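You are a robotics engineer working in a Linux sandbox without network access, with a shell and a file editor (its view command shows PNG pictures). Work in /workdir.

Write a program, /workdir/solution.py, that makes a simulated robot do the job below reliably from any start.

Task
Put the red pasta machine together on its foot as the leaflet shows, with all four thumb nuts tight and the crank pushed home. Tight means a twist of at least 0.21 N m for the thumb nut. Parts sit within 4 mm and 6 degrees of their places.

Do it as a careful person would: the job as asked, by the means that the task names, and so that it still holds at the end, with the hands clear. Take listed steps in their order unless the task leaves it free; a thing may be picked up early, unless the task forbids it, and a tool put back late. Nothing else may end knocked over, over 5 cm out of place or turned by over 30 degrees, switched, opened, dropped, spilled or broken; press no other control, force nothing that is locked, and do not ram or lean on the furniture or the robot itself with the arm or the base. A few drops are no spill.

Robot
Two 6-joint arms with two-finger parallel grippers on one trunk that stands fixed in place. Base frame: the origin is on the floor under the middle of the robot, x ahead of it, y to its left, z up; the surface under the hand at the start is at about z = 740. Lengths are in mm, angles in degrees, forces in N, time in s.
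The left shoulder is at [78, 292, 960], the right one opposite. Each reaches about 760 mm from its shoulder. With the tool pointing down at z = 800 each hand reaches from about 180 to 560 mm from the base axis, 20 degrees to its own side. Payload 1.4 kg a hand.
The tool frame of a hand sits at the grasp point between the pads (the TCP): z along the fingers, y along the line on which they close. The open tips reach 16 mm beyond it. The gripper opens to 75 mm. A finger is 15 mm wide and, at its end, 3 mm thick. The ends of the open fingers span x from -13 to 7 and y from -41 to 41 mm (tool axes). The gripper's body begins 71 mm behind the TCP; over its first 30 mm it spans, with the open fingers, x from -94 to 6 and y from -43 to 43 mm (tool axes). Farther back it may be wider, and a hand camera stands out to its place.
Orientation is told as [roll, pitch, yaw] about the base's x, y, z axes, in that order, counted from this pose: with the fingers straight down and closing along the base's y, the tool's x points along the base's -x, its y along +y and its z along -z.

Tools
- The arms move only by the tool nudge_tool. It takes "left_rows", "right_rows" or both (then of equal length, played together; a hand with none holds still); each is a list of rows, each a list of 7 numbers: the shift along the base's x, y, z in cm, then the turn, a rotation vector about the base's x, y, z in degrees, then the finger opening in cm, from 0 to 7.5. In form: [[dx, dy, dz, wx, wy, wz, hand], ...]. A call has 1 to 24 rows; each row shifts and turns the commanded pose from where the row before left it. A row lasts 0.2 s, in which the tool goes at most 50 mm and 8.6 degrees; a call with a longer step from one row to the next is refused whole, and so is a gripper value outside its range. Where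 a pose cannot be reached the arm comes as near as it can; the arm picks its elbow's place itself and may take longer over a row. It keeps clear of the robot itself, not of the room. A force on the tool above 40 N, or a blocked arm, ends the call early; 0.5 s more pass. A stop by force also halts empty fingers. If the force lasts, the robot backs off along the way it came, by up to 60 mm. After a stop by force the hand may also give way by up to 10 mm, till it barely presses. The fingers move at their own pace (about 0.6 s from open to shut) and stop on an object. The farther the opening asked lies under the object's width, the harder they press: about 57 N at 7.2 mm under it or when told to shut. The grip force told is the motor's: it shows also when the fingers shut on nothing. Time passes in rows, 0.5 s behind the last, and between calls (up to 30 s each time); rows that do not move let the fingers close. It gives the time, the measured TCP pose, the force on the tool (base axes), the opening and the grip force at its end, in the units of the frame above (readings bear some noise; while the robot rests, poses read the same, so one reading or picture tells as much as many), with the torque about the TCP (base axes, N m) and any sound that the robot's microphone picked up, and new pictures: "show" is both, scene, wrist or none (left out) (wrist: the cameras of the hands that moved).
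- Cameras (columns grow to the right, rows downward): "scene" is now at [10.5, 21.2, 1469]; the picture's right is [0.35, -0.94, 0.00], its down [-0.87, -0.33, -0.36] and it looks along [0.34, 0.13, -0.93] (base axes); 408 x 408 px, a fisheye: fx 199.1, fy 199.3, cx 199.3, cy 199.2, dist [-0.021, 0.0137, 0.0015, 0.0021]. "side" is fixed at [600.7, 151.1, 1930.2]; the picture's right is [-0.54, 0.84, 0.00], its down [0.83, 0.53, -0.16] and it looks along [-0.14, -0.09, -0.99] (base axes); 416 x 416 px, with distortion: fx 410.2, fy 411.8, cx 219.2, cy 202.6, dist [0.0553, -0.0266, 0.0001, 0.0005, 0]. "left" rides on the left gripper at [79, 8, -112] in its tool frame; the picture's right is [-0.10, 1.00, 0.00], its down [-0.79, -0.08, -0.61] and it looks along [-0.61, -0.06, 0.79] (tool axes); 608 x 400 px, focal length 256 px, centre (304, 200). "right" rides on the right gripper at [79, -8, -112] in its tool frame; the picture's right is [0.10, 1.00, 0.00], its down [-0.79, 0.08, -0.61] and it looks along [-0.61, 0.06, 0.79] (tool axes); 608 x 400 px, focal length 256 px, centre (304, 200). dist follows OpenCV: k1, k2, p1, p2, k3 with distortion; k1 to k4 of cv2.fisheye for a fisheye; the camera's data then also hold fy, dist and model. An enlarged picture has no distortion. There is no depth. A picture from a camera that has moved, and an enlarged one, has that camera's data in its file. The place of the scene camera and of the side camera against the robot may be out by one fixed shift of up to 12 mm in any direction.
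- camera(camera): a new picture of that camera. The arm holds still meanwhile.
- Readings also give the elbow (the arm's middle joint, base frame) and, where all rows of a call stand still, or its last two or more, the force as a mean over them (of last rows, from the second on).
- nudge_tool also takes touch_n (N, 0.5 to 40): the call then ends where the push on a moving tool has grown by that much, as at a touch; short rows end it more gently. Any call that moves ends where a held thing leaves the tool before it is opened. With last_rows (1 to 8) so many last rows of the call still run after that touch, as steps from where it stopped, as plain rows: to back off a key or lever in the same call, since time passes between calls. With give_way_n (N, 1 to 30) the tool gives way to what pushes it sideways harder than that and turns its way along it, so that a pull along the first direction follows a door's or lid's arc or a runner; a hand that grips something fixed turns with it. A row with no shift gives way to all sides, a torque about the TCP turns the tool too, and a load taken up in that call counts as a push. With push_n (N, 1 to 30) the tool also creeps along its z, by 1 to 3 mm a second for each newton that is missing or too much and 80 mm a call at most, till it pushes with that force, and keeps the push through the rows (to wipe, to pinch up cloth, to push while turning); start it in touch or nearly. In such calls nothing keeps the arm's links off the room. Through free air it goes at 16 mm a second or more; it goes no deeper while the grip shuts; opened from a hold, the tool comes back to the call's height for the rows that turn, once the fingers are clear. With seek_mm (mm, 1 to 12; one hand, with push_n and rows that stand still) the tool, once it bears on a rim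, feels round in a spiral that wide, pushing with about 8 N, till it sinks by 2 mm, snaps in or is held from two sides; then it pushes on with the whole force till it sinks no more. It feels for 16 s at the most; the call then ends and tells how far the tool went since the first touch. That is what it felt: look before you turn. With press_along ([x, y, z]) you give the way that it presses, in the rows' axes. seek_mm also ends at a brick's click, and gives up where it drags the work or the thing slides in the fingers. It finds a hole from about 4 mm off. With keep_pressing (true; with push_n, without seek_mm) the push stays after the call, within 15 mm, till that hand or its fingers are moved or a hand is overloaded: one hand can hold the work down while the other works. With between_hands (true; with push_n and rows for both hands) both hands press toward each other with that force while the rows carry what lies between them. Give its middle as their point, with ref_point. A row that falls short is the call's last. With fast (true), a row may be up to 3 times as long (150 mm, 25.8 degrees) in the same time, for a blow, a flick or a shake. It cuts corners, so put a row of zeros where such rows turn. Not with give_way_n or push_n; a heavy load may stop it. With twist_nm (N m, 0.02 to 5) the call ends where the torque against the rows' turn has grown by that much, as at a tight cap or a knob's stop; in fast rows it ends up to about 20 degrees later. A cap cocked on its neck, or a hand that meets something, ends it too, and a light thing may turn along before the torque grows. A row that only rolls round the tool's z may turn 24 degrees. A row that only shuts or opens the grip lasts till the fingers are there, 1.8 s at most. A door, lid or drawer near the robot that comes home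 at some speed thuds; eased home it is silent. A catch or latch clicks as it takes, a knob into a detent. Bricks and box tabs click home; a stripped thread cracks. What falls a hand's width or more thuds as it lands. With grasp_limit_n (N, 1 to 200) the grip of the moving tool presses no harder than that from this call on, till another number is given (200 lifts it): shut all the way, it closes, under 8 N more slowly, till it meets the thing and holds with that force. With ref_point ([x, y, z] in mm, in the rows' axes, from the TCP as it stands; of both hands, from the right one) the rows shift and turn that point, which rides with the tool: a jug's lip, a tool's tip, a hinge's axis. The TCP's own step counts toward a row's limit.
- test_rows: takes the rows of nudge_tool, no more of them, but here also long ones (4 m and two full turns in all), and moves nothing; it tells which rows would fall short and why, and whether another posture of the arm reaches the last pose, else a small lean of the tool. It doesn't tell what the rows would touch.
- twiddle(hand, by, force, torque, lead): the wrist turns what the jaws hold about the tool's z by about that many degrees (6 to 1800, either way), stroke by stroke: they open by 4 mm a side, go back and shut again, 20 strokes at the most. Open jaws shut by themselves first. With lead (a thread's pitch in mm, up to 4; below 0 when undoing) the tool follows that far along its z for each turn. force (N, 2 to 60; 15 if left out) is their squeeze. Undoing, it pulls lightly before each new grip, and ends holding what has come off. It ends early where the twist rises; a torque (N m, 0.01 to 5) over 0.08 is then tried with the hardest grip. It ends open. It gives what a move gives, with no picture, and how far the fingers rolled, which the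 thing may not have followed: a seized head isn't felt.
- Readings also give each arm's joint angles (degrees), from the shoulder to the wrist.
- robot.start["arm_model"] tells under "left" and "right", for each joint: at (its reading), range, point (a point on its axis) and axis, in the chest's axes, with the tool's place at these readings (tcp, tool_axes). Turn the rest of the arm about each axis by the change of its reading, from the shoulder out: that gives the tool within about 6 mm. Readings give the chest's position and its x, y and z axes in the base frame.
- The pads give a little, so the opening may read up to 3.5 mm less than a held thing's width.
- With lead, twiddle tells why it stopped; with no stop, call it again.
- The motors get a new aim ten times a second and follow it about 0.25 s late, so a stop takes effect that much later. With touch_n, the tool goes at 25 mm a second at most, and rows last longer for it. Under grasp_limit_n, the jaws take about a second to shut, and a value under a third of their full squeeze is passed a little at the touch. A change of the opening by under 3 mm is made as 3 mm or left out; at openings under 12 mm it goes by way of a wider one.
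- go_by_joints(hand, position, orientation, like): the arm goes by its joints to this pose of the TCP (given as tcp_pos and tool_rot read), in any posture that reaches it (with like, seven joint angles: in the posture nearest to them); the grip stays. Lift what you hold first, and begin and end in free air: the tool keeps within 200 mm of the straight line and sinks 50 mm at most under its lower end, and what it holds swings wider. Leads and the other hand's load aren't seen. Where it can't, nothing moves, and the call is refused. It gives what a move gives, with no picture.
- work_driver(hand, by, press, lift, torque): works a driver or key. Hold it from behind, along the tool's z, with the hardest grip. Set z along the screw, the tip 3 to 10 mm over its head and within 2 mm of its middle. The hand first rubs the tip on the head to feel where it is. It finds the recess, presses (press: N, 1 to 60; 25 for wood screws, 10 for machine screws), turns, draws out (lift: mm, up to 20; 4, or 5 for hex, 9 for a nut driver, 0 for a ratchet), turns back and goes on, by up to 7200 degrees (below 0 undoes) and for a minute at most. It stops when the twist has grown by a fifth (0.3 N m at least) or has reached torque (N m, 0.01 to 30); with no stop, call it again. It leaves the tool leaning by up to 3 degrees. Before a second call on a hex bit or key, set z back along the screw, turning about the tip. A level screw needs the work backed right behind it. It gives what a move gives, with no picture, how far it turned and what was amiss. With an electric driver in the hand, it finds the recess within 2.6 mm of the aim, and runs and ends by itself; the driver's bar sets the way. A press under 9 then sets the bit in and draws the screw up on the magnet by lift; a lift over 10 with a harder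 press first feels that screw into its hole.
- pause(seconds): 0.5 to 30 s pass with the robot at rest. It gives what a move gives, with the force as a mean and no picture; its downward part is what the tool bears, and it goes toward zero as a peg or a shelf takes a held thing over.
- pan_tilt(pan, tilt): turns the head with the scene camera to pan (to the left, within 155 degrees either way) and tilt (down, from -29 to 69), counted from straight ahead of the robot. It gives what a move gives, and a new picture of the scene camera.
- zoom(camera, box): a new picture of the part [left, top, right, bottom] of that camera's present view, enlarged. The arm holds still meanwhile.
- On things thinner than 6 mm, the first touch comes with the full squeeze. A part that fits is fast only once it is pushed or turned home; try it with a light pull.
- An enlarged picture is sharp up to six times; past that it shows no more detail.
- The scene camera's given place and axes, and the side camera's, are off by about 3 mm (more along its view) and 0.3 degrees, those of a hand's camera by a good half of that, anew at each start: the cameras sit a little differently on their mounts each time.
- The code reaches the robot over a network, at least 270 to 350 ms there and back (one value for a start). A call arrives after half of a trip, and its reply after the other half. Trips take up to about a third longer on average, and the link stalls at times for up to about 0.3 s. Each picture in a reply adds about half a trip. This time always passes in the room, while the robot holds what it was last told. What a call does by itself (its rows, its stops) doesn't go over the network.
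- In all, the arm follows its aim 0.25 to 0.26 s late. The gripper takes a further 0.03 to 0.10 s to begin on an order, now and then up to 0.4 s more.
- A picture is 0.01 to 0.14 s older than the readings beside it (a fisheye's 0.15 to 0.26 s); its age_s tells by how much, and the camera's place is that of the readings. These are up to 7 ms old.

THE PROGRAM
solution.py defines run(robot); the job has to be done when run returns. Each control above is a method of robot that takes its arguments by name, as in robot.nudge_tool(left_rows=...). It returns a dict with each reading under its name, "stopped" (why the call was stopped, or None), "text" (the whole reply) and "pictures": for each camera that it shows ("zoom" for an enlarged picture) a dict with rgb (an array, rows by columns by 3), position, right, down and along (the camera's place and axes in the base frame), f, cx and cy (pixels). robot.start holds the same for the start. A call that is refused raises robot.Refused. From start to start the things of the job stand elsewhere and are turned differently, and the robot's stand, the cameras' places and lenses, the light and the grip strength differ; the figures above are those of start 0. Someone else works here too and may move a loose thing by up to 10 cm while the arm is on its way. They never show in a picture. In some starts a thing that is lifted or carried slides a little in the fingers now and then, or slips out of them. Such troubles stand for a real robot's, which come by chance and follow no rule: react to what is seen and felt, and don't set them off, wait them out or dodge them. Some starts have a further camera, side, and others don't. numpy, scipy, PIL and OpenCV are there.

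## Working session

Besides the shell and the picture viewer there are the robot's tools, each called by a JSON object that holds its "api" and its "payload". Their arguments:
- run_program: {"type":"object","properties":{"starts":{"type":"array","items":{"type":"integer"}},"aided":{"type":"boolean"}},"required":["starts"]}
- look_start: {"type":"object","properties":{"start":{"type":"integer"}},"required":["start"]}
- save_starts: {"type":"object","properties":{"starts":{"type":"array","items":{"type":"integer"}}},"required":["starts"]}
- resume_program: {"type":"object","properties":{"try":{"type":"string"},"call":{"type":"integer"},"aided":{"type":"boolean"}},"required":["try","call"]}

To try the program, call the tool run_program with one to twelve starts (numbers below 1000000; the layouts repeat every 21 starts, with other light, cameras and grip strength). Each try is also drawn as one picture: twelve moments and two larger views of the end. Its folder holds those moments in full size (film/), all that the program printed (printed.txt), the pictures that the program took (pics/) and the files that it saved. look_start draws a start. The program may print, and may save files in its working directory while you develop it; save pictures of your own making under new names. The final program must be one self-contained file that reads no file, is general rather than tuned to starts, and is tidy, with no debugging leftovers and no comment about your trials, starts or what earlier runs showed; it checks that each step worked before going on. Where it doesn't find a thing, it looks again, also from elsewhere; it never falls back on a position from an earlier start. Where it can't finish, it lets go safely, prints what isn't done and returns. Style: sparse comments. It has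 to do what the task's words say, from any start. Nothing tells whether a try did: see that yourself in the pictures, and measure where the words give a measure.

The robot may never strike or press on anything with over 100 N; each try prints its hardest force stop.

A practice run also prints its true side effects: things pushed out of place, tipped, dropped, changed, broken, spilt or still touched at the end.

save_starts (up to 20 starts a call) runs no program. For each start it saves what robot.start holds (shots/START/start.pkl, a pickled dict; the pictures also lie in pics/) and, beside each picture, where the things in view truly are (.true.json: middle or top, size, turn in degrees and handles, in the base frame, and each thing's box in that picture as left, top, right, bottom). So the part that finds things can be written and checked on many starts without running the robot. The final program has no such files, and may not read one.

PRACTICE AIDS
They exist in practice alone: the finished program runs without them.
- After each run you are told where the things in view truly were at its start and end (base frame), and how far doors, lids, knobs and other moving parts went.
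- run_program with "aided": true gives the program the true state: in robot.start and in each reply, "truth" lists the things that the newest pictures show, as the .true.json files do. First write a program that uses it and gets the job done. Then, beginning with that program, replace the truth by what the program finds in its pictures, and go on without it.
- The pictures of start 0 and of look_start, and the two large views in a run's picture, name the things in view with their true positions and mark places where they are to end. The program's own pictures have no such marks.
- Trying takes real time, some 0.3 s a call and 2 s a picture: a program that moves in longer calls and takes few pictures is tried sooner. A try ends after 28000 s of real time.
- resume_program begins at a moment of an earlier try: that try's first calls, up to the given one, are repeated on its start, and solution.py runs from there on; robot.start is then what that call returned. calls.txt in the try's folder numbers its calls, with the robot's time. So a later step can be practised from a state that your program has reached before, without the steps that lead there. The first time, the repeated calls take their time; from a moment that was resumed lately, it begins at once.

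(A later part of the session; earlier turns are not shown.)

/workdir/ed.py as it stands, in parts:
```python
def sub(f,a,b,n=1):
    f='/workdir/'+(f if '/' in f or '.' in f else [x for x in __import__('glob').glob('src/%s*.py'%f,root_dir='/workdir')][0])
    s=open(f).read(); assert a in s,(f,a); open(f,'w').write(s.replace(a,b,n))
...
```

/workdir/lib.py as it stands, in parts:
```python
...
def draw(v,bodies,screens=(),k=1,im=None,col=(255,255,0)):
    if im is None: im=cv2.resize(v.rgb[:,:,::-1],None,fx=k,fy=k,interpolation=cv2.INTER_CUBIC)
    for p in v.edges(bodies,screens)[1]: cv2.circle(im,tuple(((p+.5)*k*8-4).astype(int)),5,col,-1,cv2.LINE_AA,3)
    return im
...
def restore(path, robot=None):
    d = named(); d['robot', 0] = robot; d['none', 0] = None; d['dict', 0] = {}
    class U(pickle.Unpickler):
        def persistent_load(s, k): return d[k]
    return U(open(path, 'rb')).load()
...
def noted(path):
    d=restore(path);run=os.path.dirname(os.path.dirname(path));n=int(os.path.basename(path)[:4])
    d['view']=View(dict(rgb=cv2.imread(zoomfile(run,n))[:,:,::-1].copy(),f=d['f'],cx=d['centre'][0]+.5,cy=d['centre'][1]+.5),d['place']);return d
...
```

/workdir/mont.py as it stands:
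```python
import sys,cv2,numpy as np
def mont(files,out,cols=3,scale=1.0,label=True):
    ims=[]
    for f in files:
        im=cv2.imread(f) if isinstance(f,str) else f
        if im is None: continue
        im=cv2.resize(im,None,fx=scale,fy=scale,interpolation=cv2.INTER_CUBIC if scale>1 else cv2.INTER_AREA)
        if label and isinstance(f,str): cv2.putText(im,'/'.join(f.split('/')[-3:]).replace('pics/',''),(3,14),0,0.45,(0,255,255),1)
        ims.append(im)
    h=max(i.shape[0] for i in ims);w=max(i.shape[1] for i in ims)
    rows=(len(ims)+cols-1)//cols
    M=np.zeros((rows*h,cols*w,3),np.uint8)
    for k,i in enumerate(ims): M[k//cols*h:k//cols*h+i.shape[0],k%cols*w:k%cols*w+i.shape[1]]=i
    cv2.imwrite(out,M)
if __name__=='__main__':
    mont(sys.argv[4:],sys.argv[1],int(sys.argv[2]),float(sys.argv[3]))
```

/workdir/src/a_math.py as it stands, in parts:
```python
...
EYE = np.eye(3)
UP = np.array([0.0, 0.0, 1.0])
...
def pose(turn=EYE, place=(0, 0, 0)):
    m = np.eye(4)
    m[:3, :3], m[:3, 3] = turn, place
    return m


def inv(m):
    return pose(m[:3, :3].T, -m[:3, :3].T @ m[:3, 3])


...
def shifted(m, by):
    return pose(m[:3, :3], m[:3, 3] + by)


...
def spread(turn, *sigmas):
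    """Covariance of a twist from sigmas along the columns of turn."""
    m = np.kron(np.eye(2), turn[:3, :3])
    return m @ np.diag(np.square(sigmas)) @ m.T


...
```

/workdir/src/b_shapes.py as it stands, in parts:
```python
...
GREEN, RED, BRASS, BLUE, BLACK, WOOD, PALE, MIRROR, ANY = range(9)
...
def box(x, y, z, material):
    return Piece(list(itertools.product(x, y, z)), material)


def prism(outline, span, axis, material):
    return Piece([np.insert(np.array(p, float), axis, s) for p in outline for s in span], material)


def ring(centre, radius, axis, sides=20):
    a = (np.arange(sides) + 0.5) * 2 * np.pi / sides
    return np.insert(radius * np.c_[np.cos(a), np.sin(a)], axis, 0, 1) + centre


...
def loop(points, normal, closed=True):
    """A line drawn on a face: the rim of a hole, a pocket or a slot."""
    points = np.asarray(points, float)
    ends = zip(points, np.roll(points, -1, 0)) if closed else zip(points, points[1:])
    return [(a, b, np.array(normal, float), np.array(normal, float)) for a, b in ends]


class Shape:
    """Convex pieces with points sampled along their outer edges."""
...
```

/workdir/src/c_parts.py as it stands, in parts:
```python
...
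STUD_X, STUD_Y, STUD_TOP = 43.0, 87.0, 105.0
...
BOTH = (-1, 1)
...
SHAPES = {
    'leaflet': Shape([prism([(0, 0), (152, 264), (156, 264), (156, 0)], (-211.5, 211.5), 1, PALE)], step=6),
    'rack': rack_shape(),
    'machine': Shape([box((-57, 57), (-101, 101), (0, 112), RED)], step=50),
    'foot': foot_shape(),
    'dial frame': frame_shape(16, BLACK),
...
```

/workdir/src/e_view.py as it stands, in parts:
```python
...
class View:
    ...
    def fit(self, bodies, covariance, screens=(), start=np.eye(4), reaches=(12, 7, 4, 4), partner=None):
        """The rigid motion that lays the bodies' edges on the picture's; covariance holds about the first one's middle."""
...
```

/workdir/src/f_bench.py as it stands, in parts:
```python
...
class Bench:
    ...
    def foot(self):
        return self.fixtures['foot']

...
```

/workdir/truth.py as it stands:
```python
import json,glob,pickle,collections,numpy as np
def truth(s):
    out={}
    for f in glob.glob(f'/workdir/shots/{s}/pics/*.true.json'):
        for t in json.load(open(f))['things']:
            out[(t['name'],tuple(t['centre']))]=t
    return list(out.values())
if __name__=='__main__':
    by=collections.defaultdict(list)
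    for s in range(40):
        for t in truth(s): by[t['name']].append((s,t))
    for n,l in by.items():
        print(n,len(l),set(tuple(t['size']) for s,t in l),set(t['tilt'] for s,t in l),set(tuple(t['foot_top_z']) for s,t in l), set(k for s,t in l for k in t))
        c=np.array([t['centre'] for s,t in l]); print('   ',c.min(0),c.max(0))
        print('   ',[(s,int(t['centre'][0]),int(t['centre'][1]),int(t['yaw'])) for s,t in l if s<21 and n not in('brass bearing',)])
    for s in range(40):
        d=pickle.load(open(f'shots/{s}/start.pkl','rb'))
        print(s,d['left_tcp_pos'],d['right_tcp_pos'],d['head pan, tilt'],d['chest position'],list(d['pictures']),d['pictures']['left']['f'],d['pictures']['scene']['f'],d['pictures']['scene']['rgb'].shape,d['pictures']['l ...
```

```bash
cd /workdir && cat src/e_view.py | sed -n 1,235p; cat ed.py
```

```text
# ---------------------------------------------------------------- pictures

# Per material: log(R/G), log(B/G) and log brightness against the table's, each with its spread.
COLOURS = {GREEN: (0.01, 0.05, -0.01, 0.06, -0.15, 0.3), RED: (1.05, 0.25, -0.03, 0.1, -0.9, 0.45),
           BRASS: (0.3, 0.12, -0.65, 0.18, -0.3, 0.35), BLUE: (-0.25, 0.15, 0.55, 0.15, -0.6, 0.4),
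           BLACK: (0.15, 0.06, 0.09, 0.06, -1.1, 0.3), WOOD: (0.4, 0.07, -0.2, 0.1, -0.15, 0.4),
           PALE: (0.15, 0.05, 0.07, 0.05, 0.3, 0.35)}


def to_pixels(picture, points):
    """Where points of the base frame lie in a picture as the robot gives it."""
    local = apply(inv(picture_place(picture)), points)
    off = norm(local[..., :2], axis=-1, keepdims=True) + 1e-9
    tangent = off / local[..., 2:]
    if picture.get('model') == 'fisheye':
        theta = np.arctan2(off, local[..., 2:])
        tangent = theta * np.polyval(np.r_[picture['dist'][::-1], 1], theta ** 2)
    return (picture['cx'], picture['cy']) + picture['f'] * tangent * local[..., :2] / off


def stitched(whole, tiles, f=1000):
    """One picture from enlarged parts of another, each brought to its exposure."""
    corners = np.array([(np.array(c) - (t['cx'], t['cy'])) / t['f'] for t in tiles for c in (0, t['rgb'].shape[1::-1])])
    low = corners.min(0)
    size = tuple(((corners.max(0) - low) * f).astype(int))
    total = np.zeros((*size[::-1], 4), np.float32)
    for tile in tiles:
        view = View(tile, picture_place(whole))
        grid = np.mgrid[8:view.size[0]:12, 8:view.size[1]:12].reshape(2, -1).T
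        at = to_pixels(whole, view.eye + 500 * view.rays(grid)).astype(int).clip(0, np.array(whole['rgb'].shape[1::-1]) - 1)
        gain = np.median((whole['rgb'][at[:, 1], at[:, 0]] + 1.0) / (view.rgb[grid[:, 1], grid[:, 0]] + 1.0), 0)
        weight = np.outer(*[np.minimum(np.arange(n), np.arange(n)[::-1]).clip(0, 20) ** 2 for n in view.size[::-1]])
        k = f / view.f
        total += cv2.warpAffine(np.float32(np.dstack([view.rgb * gain * weight[..., None], weight])),
                                np.c_[np.eye(2) * k, -view.centre * k - low * f - 0.5], size)
    rgb = (total[..., :3] / (total[..., 3:] + 1e-6)).clip(0, 255).astype(np.uint8)
    return {'rgb': rgb, 'f': f, 'cx': -low[0] * f, 'cy': -low[1] * f}


def depth_along(bodies, origin, rays):
    """How far each ray runs till it meets one of the bodies."""
    depth = np.full(len(rays), np.inf)
    for shape, place in bodies:
        to = apply(place, shape.middle) - origin
        near = np.flatnonzero(to @ to - (rays @ to).clip(0) ** 2 < shape.radius ** 2)
        if len(near):
            depth[near] = np.minimum(depth[near], shape.cast(apply(inv(place), origin), rays[near] @ place[:3, :3])[0])
    return depth


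class Fit:
    def __init__(self, motion, centre, information, quality, count):
        self.motion, self.centre, self.information, self.quality, self.count = motion, centre, information, quality, count
        self.twist = twist_at(motion, centre)


class View:
    """A picture without distortion, the place it was taken from, and balls that stand for the arms in its way."""

    def __init__(self, picture, place):
        self.place, self.f, self.rgb = place, picture['f'], picture['rgb']
        self.centre, self.size = np.array([picture['cx'], picture['cy']]) - 0.5, np.array(self.rgb.shape[1::-1])
        self.tone = cv2.GaussianBlur(np.sqrt(self.rgb.astype(np.float32) / 255), (0, 0), 0.7)
        self.like = self.hidden = None
        self.balls = np.zeros((0, 4))

    @property
    def eye(self):
        return self.place[:3, 3]

    def pixels(self, points):
        local = (points - self.eye) @ self.place[:3, :3]
        return self.f * local[..., :2] / local[..., 2:].clip(5) + self.centre

    def rays(self, pixels):
        return unit(np.insert((np.asarray(pixels) - self.centre) / self.f, 2, 1, -1)) @ self.place[:3, :3].T

    def ground(self, pixels, z=TABLE_Z):
        rays = self.rays(pixels)
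        return self.eye + rays * (z - self.eye[2]) / np.minimum(rays[..., 2:], -0.02)

    def inside(self, pixels, margin=3):
        return ((pixels > margin) & (pixels < self.size - 1 - margin)).all(-1)

    def scale(self, point):
        return self.f / max((point - self.eye) @ self.place[:3, 2], 20)

    def open_to(self, points, screens):
        """Which of the points nothing covers."""
        far, rays, to = norm(points - self.eye, axis=1), unit(points - self.eye), self.balls[:, :3] - self.eye
        along = rays @ to.T
        shaded = (np.sum(to * to, 1) - along ** 2 < self.balls[:, 3] ** 2) & (along < far[:, None])
        return ~shaded.any(1) & (depth_along(screens, self.eye, rays) > far - 0.6)

    def edges(self, bodies, screens=()):
        """The points on the bodies' edges that can be seen: place, pixel, normal in the picture and length in pixels."""
        found = []
        for shape, place in bodies:
            to = apply(inv(place), self.eye) - shape.at
            a, b = np.sum(to * shape.n1, 1) > 0, np.sum(to * shape.n2, 1) > 0
            i = np.where(shape.crease, a | b, a != b)
            found.append(np.c_[apply(place, shape.at[i]), (shape.tangent * shape.length[:, None])[i] @ place[:3, :3].T])
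        points, spans = np.hsplit(np.vstack(found), 2)
        pixels = self.pixels(points)
        along = self.pixels(points + spans) - pixels
        i = np.flatnonzero(self.inside(pixels) & (norm(along, axis=1) > 0.1))
        i = i[self.open_to(points[i], [*bodies, *screens])]
        return points[i], pixels[i], unit(along[i])[:, ::-1] * (1, -1), norm(along[i], axis=1)

    def steps_near(self, pixels, normals, reach):
        """The three strongest steps in colour across each edge point: how far off, and how sure."""
        across, tangents = np.arange(-reach - 1, reach + 2)[:, None], normals[:, None, ::-1] * (-1, 1)
        colour = 0
        for k in (-1.5, 0, 1.5):
            at = (pixels[:, None] + normals[:, None] * across + k * tangents).astype(np.float32)
            colour = colour + cv2.remap(self.tone, at, None, cv2.INTER_LINEAR, borderMode=cv2.BORDER_REPLICATE) / 3
        g = norm(colour[:, 2:] - colour[:, :-2], axis=2)
        tops = np.where((g[:, 1:-1] > g[:, 2:]) & (g[:, 1:-1] >= g[:, :-2]), g[:, 1:-1], 0)
        j = np.argsort(-tops, 1)[:, :3]
        a, b, c, top = (np.take_along_axis(m, j + k, 1) for m, k in ((g, 0), (g, 1), (g, 2), (tops, 0)))
        return j + 1 - reach + np.clip(0.5 * (a - c) / (a - 2 * b + c - 1e-9), -0.5, 0.5), top ** 2 / (top ** 2 + 0.03 ** 2)

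    def measure(self, bodies, screens, pivot, reach):
        """Per edge point: the steps near it, how it shifts with a twist about pivot, and its length in pixels."""
        points, pixels, normals, lengths = self.edges(bodies, screens)
        if len(points) < 6:
            return np.zeros((0, 13))
        local = apply(inv(self.place), points)
        slope = np.c_[normals, -np.sum(normals * local[:, :2], 1) / local[:, 2]] * self.f / local[:, 2:] @ self.place[:3, :3].T
        return np.c_[(*self.steps_near(pixels, normals, reach), slope, np.radians(np.cross(points - pivot, slope)), lengths)]

    def fit(self, bodies, covariance, screens=(), start=np.eye(4), reaches=(12, 7, 4, 4), partner=None):
        """The rigid motion that lays the bodies' edges on the picture's; covariance holds about the first one's middle."""
        centre = apply(bodies[0][1], bodies[0][0].middle)
        prior, motion, views = np.linalg.inv(covariance), start, [self] + [partner] * bool(partner)
        for reach in reaches:
            pivot = apply(motion, centre)
            found = [view.measure([(s, motion @ p) for s, p in bodies], screens, pivot, reach) for view in views]
            off, sure, slope, lengths = np.hsplit(np.vstack(found), (3, 6, 12))
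            if not len(off):
                return Fit(motion, centre, np.zeros((6, 6)), 0.0, 0)
            so_far, step, share = np.r_[pivot - centre, rotvec(motion)], np.zeros(6), np.minimum(lengths[:, 0] / 8, 1)
            for sigma in np.geomspace(reach / 2, max(0.8, reach / 6), 6):
                weights = sure * np.exp(-0.5 * ((off - (slope @ step)[:, None]) / sigma) ** 2)
                weights /= weights.sum(1, keepdims=True) + 0.1
                information = slope.T @ (slope * (weights.sum(1) * share)[:, None]) / sigma ** 2
                pull = slope.T @ (np.sum(weights * off, 1) * share) / sigma ** 2
                step = np.linalg.solve(information + prior, pull - prior @ so_far)
            motion = nudged(motion, step, pivot)
        lengths = np.concatenate([rows[:, 12] * (self.scale(centre) / view.scale(centre)) ** 0.7 for rows, view in zip(found, views)])
        return Fit(motion, centre, information, np.average(weights.sum(1), weights=lengths), lengths.sum())

    def colour_fit(self, body, screens):
        """How much of a body shows its colours, less what doesn't (mm2)."""
        shape, place = body
        pixels = self.pixels(apply(place, shape.corners))
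        low, high = pixels.min(0).clip(0, self.size - 1), pixels.max(0).clip(0, self.size - 1)
        step = max(1.0, np.sqrt(np.prod(high - low) / 2500))
        pixels = np.mgrid[low[0]:high[0]:step, low[1]:high[1]:step].reshape(2, -1).T
        rays = self.rays(pixels)
        depth, material = shape.cast(apply(inv(place), self.eye), rays @ place[:3, :3])
        i = np.flatnonzero(np.isfinite(depth))
        i = i[self.open_to(self.eye + rays[i] * depth[i, None], screens)]
        x, y = np.int32(pixels[i] + 0.5).T
        area = (step / self.scale(apply(place, shape.middle))) ** 2
        return area * sum(self.like[m][y, x][material[i] == m].sum() for m in shape.materials)

    def classify(self):
        """Works out, per material, how well each pixel shows it: from -1 to 1."""
        blank = self.rgb.max(2) == 0
        self.hidden = blank.astype(np.uint8)
        if self.like:
            return self
        logs = np.log(cv2.GaussianBlur(self.rgb.astype(np.float32), (0, 0), 0.8) + 4)
        features = [logs[..., 0] - logs[..., 1], logs[..., 2] - logs[..., 1], logs[..., 1]]
        red, blue, light = few = np.array([f[::5, ::5].ravel() for f in features])
        green = few[:, (red < 0.02) & (2 * red + blue < -0.15) & (blue < 0.1) & (light > 3.6)]
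        table = np.median(green, 1) if green.shape[1] > 200 else np.float32((-0.12, -0.13, 4.5))
        odds = {}
        for material, numbers in COLOURS.items():
            off = sum(((f - (t + m)) / s) ** 2 for f, t, m, s in zip(features, table, numbers[::2], numbers[1::2]))
            odds[material] = (1 + off / 8) ** -5 / float(np.prod(numbers[1::2]))
        half = sum(odds.values()) / 2
        self.like = {material: np.where(blank, 0, p / half - 1) for material, p in odds.items()}
        self.like[MIRROR] = np.maximum(self.like[PALE], -0.3 * self.like[RED])
        return self

    def paint(self, canvas, body, value=None, k=1.0, shift=0.0):
        """Draws a body in its materials' numbers, or in one value."""
        shape, place = body
        eye = apply(inv(place), self.eye)
        for piece in sorted(shape.pieces, key=lambda p: -norm((p.low + p.high) / 2 - eye)):
            outline = np.int32((self.pixels(apply(place, piece.corners)) * k + shift).clip(-3e4, 3e4) * 16)
            cv2.fillConvexPoly(canvas, cv2.convexHull(outline), piece.material if value is None else value, cv2.LINE_8, 4)

    def hide(self, bodies):
        """What these bodies cover tells nothing about anything else."""
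        canvas = np.zeros_like(self.hidden)
        for body in bodies:
            self.paint(canvas, body, 1)
        self.hidden |= cv2.dilate(canvas, np.ones((3, 3), np.uint8))

    def match(self, shape, places, reach):
        """Slides the shape's colours over the picture by up to reach mm, from each of the places.

        Gives per place the area that agrees (mm2), its share of the part in view, that part's share and the shift."""
        middle = apply(places[0], shape.middle)
        scale, at = self.scale(middle), self.pixels(middle)
        k = min(1.0, 70 / (shape.radius * scale))
        spans = [np.abs(self.pixels(apply(p, shape.corners)) - at).max() for p in places[::len(places) // 6 + 1]]
        half, slide = min(int(max(spans) * k * 1.15) + 3, 250), int(reach * scale * k)
        warp, size = np.c_[np.eye(2) * k, half + slide - at * k], (2 * (half + slide) + 1,) * 2
        seen = 1 - cv2.warpAffine(self.hidden, warp, size, flags=cv2.INTER_NEAREST, borderValue=1)
        window = np.dstack([cv2.warpAffine(self.like[m], warp, size) * seen - 0.08 * (1 - seen) for m in shape.materials])
        results = []
        for place in places:
            canvas = np.full((6 * half + 3,) * 2, ANY, np.uint8)
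            self.paint(canvas, (shape, place), None, 3 * k, 3 * (half - at * k) + 1)
            canvas = canvas[1::3, 1::3]
            template = np.float32(canvas[..., None] == shape.materials)
            _, best, _, (x, y) = cv2.minMaxLoc(cv2.matchTemplate(np.float32(window), template, cv2.TM_CCORR))
            shown, whole = np.sum(seen[y:y + 2 * half + 1, x:x + 2 * half + 1][canvas != ANY]) + 1, template.sum() + 1
            results.append((best / (k * scale) ** 2, (best + 0.08 * (whole - shown)) / shown, shown / whole,
                            (np.array([x, y]) - slide) / k))
        return results

    def locate(self, shape, place, reach, depths, yaws):
        """Where the shape's colours fit best, up to reach mm across the view from a place."""
        centre = apply(place, shape.middle)
        ray = unit(centre - self.eye)
        places = [nudged(place, np.r_[ray * far, UP * yaw], centre) for far in depths for yaw in yaws]
        (*_, shift), best = max(zip(self.match(shape, places, reach), places), key=lambda r: r[0][0] * (1 + r[0][1]))
        return shifted(best, (self.rays(self.pixels(centre) + shift) - ray) * norm(centre - self.eye))
def sub(f,a,b,n=1):
    f='/workdir/'+(f if '/' in f or '.' in f else [x for x in __import__('glob').glob('src/%s*.py'%f,root_dir='/workdir')][0])
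    s=open(f).read(); assert a in s,(f,a); open(f,'w').write(s.replace(a,b,n))
def cut(f,a,b,new):
    """replace from a up to (not including) b"""
    f='/workdir/'+(f if '/' in f or '.' in f else [x for x in __import__('glob').glob('src/%s*.py'%f,root_dir='/workdir')][0])
    s=open(f).read(); i=s.index(a); j=s.index(b,i+1) if b else len(s); open(f,'w').write(s[:i]+new+s[j:])
```

```bash
cd /workdir && export OMP_NUM_THREADS=1 OPENBLAS_NUM_THREADS=1 && cat > t.py <<'E'
from lib import *
def hop(P):
    b,t,B,H,L,e,E,w,eh=P
    pieces, lines = [], []
    for s in BOTH:
        pieces += [prism([(s * b, 0), (s * (b-t), 0), (s * (B-t), H), (s * B, H)], (-L+3.2, L-3.2), 1, PALE),
                   prism([(b, 0), (-b, 0), (-B, H), (B, H)], (s * (L-3.2), s * L), 1, PALE),
                   box((-w, w), (s * L, s * E), (e, e+eh), PALE)]
        lines += loop(ring((0, s * STUD_Y, e+eh), 3.85, 2), UP)
    return Shape(pieces, lines)
D=[noted(f'runs/019_start20/n/{n}.pk') for n in ('1178_spot','1180_spot','1187_load','1190_load','1192_load','1201_load','1203_load','1206_load','1210_fix','1213_fix')]
job=restore('runs/019_start20/ck_1175.pk');foot=job.bench.foot.place
P=np.array([15.9,2.65,28.3,35.5,71,7.8,96.8,9.9,3.6])
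places=[shifted(d['motion']@d['bodies'][0][1],-1*UP) for d in D]
def score(P,upd=False,reach=(5,4)):
    S=hop(P);tot=0
    for i,d in enumerate(D):
        pl,c=places[i],spread(EYE,3,3,3,2,2,2)
        if i>=8: pl,c=foot@pose(EYE,(0,0,93.8-P[5])),spread(EYE,.5,.5,.2,.2,.2,.4)
        f=d['view'].fit([(S,pl)],c,d['screens'],reaches=reach);tot+=f.quality*(3 if i>=8 else 1)
        if upd: places[i]=f.motion@pl;print('  ',i,round(f.quality,3),f.twist)
    return tot
best=score(P,True,(14,9,6,4))
for step in (1.5,0.8,0.4,0.2):
  for rep in range(2):
    for k in range(len(P)):
        for s in BOTH:
            Q=P.copy();Q[k]+=s*step;v=score(Q)
            if v>best+1e-3: best,P=v,Q;break
  print(step,P,best,flush=True)
score(P,True)
ims=[draw(d['view'],[(hop(P),p)],d['screens']) for d,p in zip(D,places)]
cv2.imwrite('v/a.png',np.vstack([np.hstack([ims[i] for i in r]) for r in ((0,3),(8,9))]))
E
timeout 550 python t.py
```

```text
   0 0.815 [ 0.23  0.83 -0.68  0.65 -0.33 -0.21]
   1 0.825 [ 0.29  1.16 -0.77  0.65 -0.39 -0.37]
   2 0.787 [ 0.72  1.87 -1.16  0.6  -0.7  -0.77]
   3 0.794 [ 1.62 -0.87 -1.1  -0.67 -0.5  -0.8 ]
   4 0.786 [ 0.3   0.04 -0.22 -0.05 -0.17  0.15]
   5 0.796 [ 1.32 -0.51 -0.79 -0.46 -0.44 -0.62]
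   6 0.789 [ 1.65 -0.87 -1.19 -0.75 -0.44 -0.77]
   7 0.78 [ 1.54 -0.6  -1.11 -0.66 -0.45 -0.55]
   8 0.302 [ 0.18  0.07  0.04  0.05 -0.17 -0.04]
   9 0.32 [-1.27  0.2  -0.17  0.1   0.13 -0.17]
1.5 [15.9   2.65 28.3  35.5  72.5   6.3  96.8   8.4   2.1 ] 8.372337536342917
0.8 [15.9   2.65 29.1  35.5  72.5   5.5  96.8   7.6   2.9 ] 8.506023502689686
0.4 [15.9   2.65 29.1  35.5  72.5   5.1  97.2   7.6   2.9 ] 8.531554497391797
0.2 [15.9   2.45 29.1  35.5  72.5   5.1  97.2   7.4   2.9 ] 8.552082054869805
   0 0.818 [ 1.56  2.03 -2.41 -0.88  0.04 -0.06]
   1 0.8 [ 1.4   1.75 -1.64 -0.89  0.06  0.07]
   2 0.809 [ 0.68  0.5  -0.34 -1.02  0.76  0.83]
   3 0.81 [ 0.62 -0.68 -0.4   0.83  0.82  0.94]
   4 0.829 [ 1.85 -1.39 -1.34  0.13  0.62 -0.03]
   5 0.834 [ 1.22 -1.14 -0.85  0.5   0.78  0.52]
   6 0.833 [ 0.46 -0.51 -0.32  0.89  0.9   0.98]
   7 0.823 [ 0.51 -0.59 -0.32  0.92  0.87  0.92]
   8 0.346 [ 0.35 -0.23  0.09  0.17 -0.02 -1.27]
   9 0.32 [-0.31 -0.36  0.03 -0.02 -0.04 -0.39]Traceback (most recent call last):
  File "/workdir/t.py", line 33, in <module>
    cv2.imwrite('v/a.png',np.vstack([np.hstack([ims[i] for i in r]) for r in ((0,3),(8,9))]))
                          ~~~~~~~~~^^^^^^^^^^^^^^^^^^^^^^^^^^^^^^^^^^^^^^^^^^^^^^^^^^^^^^^^^
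    return _nx.concatenate(arrs, 0, dtype=dtype, casting=casting)
           ~~~~~~~~~~~~~~~^^^^^^^^^^^^^^^^^^^^^^^^^^^^^^^^^^^^^^^
ValueError: all the input array dimensions except for the concatenation axis must match exactly, but along dimension 1, the array at index 0 has size 1216 and the array at index 1 has size 816
```

View /workdir/v/a.png

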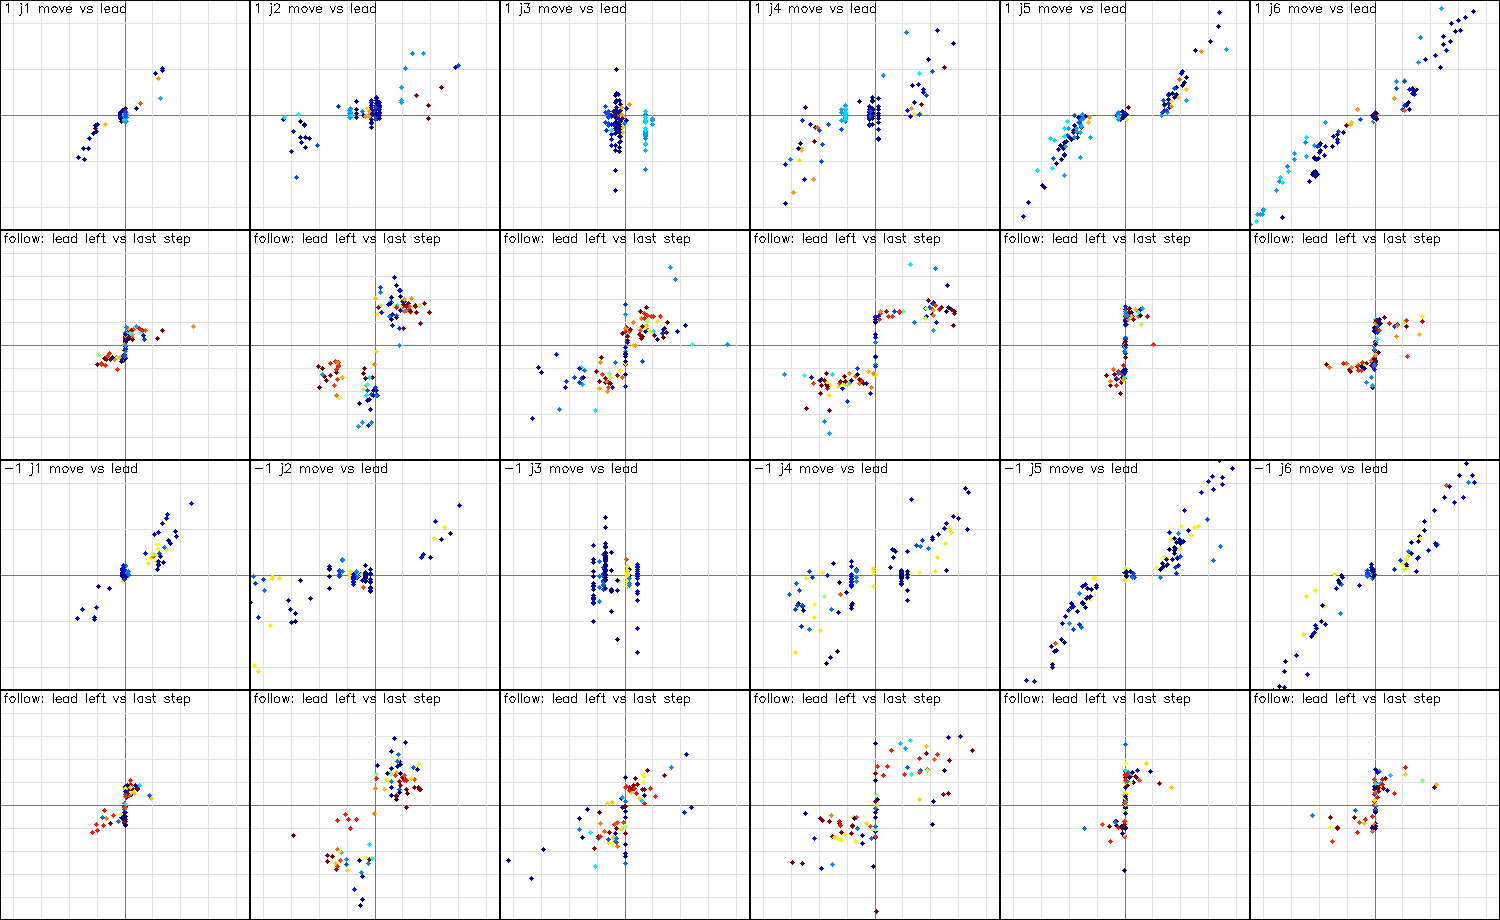

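```bash
cd /workdir && export OMP_NUM_THREADS=1 OPENBLAS_NUM_THREADS=1 && python - <<'E'
from ed import *
sub('t.py',"'1210_fix','1213_fix')]","'1209_anchor','1212_anchor','1210_glance','1213_glance')]\nfor d in D[8:]: d['view'].place=inv(d['motion'])@d['view'].place;d['screens']=d['bodies']+[b for b in d['screens'] if b[0] is not SHAPES['hopper']]")
sub('t.py',"P=np.array([15.9,2.65,28.3,35.5,71,7.8,96.8,9.9,3.6])","P=np.array([15.9,2.65,28.7,35.5,72,8,97,9.9,3])")
sub('t.py',"cv2.imwrite('v/a.png',np.vstack([np.hstack([ims[i] for i in r]) for r in ((0,3),(8,9))]))","ims=[cv2.resize(i,(int(i.shape[1]*400/i.shape[0]),400)) for i in ims];ims=[np.pad(i,((0,0),(0,608-i.shape[1]),(0,0))) for i in ims]\ncv2.imwrite('v/b.png',np.vstack([np.hstack([ims[i] for i in r]) for r in ((0,3),(8,10))]))")
E
timeout 570 python t.py
```

```text
   0 0.806 [ 1.16  1.91 -1.98  0.29 -0.11 -0.03]
   1 0.827 [ 1.21  2.08 -1.63  0.28 -0.12 -0.07]
   2 0.799 [ 1.25  2.2  -1.37  0.16 -0.15 -0.15]
   3 0.809 [ 1.73 -1.17 -1.14  0.02 -0.13  0.01]
   4 0.801 [ 1.97 -1.2  -1.43 -0.14 -0.09 -0.01]
   5 0.809 [ 2.11 -1.28 -1.36 -0.15 -0.14 -0.18]
   6 0.805 [ 1.88 -1.2  -1.35 -0.1  -0.07 -0.02]
   7 0.804 [ 1.85 -0.98 -1.3   0.01 -0.13  0.23]
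   8 0.769 [-0.21  0.72  0.51  0.01 -0.74  0.42]
   9 0.831 [-1.13  0.3   1.44 -0.39 -0.29  0.04]
   10 0.776 [ 0.32  1.    0.05 -0.23 -0.68 -0.02]
   11 0.801 [ 0.06  1.12  0.04 -0.37 -0.7  -0.06]
1.5 [15.9   2.65 28.7  35.5  73.5   8.   97.   11.4   3.  ] 16.59616602726956
0.8 [15.9   2.65 29.5  35.5  73.5   8.8  97.   11.4   3.  ] 16.7366006343551
0.4 [16.3   2.65 29.1  35.5  73.1   8.8  97.   11.4   3.  ] 16.954585938226806
0.2 [16.5   2.65 29.3  35.5  73.3   8.4  97.4  11.2   3.  ] 17.01091428220723
   0 0.861 [ 1.34  1.88 -2.15 -0.45  0.05 -0.03]
   1 0.856 [ 1.37  1.85 -1.6  -0.42  0.05 -0.01]
   2 0.828 [ 0.82  1.34 -0.79 -0.34  0.28  0.36]
   3 0.828 [ 1.59 -1.17 -1.03  0.26  0.25  0.21]
   4 0.841 [ 1.24 -0.88 -0.79  0.36  0.29  0.33]
   5 0.844 [ 1.57 -1.13 -0.95  0.26  0.22  0.21]
   6 0.845 [ 1.35 -0.89 -0.85  0.34  0.26  0.36]
   7 0.84 [ 1.35 -0.88 -0.86  0.34  0.27  0.33]
   8 0.851 [ 0.24 -0.61  0.59 -0.22 -0.13  0.14]
   9 0.865 [ 0.29 -0.8   0.49  0.01  0.15  0.27]
   10 0.846 [ 0.58 -0.27  0.06 -0.15  0.04  0.05]
   11 0.86 [ 0.32 -0.26  0.07 -0.1   0.06  0.11]
```

```bash
cd /workdir && export OMP_NUM_THREADS=1 OPENBLAS_NUM_THREADS=1 && python - <<'E'
from ed import *
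sub('t.py',"P=np.array([15.9,2.65,28.7,35.5,72,8,97,9.9,3])","P=np.array([16.7,2.7,29.6,35.9,73.6,8,98,11,3])")
sub('t.py',"(1.5,0.8,0.4,0.2)","(0.6,0.3,0.15)")
sub('t.py',"  print(step,P,best,flush=True)","  print(step,P,best,flush=True);best=score(P,True)")
sub('t.py',";print('  ',i,round(f.quality,3),f.twist)","")
E
timeout 570 python t.py
```

```text
0.6 [16.1  2.7 29.  35.3 73.6  8.  97.4 11.   3. ] 16.849127725888426
0.3 [16.4  2.7 29.3 35.6 73.3  8.  97.4 11.   3.3] 17.040061802115858
0.15 [16.4   2.85 29.45 35.6  73.3   8.15 97.4  11.15  3.3 ] 17.050399367021036
```

View /workdir/v/b.png

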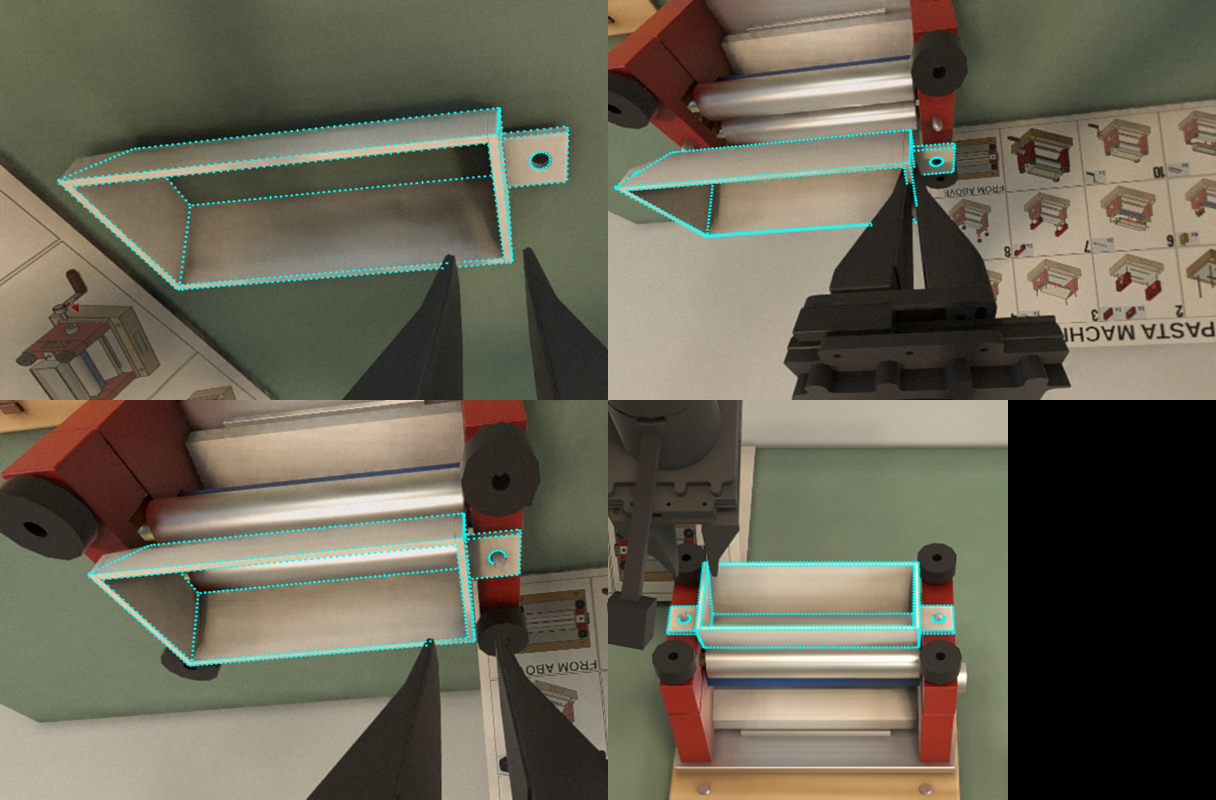

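```bash
cd /workdir && cp -r src src_019 && cat src/a_math.py | sed -n 1,101p
```

```text
"""Puts the red pasta machine together as the leaflet shows (mm, degrees, N)."""
import copy
import itertools

import cv2
import numpy as np
from scipy.sparse.csgraph import dijkstra
from scipy.spatial import ConvexHull
from scipy.spatial.transform import Rotation

cv2.setNumThreads(1)
norm = np.linalg.norm
EYE = np.eye(3)
UP = np.array([0.0, 0.0, 1.0])
TABLE_Z = 740.0


# ---------------------------------------------------------------- poses

def rot(vector):
    return cv2.Rodrigues(np.radians(np.asarray(vector, float)))[0]


def rotvec(matrix):
    return np.degrees(Rotation.from_matrix(matrix[:3, :3]).as_rotvec())


def rx(a):
    return rot((a, 0, 0))


def ry(a):
    return rot((0, a, 0))


def rz(a):
    return rot((0, 0, a))


def pose(turn=EYE, place=(0, 0, 0)):
    m = np.eye(4)
    m[:3, :3], m[:3, 3] = turn, place
    return m


def inv(m):
    return pose(m[:3, :3].T, -m[:3, :3].T @ m[:3, 3])


def apply(m, points):
    return np.asarray(points, float) @ m[:3, :3].T + m[:3, 3]


def shifted(m, by):
    return pose(m[:3, :3], m[:3, 3] + by)


def nudged(m, twist, about=None):
    """m shifted by twist[:3] and turned by twist[3:] about a point (its own origin if none is given)."""
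    about = m[:3, 3] if about is None else about
    turn = rot(twist[3:])
    return pose(turn @ m[:3, :3], about + turn @ (m[:3, 3] - about) + twist[:3])


def offset(a, b):
    """The twist that takes pose b to pose a."""
    return np.r_[a[:3, 3] - b[:3, 3], rotvec(a[:3, :3] @ b[:3, :3].T)]


def twist_at(motion, point):
    return np.r_[apply(motion, point) - point, rotvec(motion)]


def skew(v):
    return np.array([[0, -v[2], v[1]], [v[2], 0, -v[0]], [-v[1], v[0], 0]])


def lever(arm):
    """Maps a twist about a point to the same motion told at the end of arm."""
    m = np.eye(6)
    m[:3, 3:] = -np.radians(skew(arm))
    return m


def spread(turn, *sigmas):
    """Covariance of a twist from sigmas along the columns of turn."""
    m = np.kron(np.eye(2), turn[:3, :3])
    return m @ np.diag(np.square(sigmas)) @ m.T


def unit(v):
    return v / (norm(v, axis=-1, keepdims=True) + 1e-12)


def yaw_of(m):
    return np.degrees(np.arctan2(m[1, 0] - m[0, 1], m[0, 0] + m[1, 1]))


def angle(a, b):
    return np.degrees(np.arccos(np.clip(np.dot(unit(a), unit(b)), -1, 1)))
```

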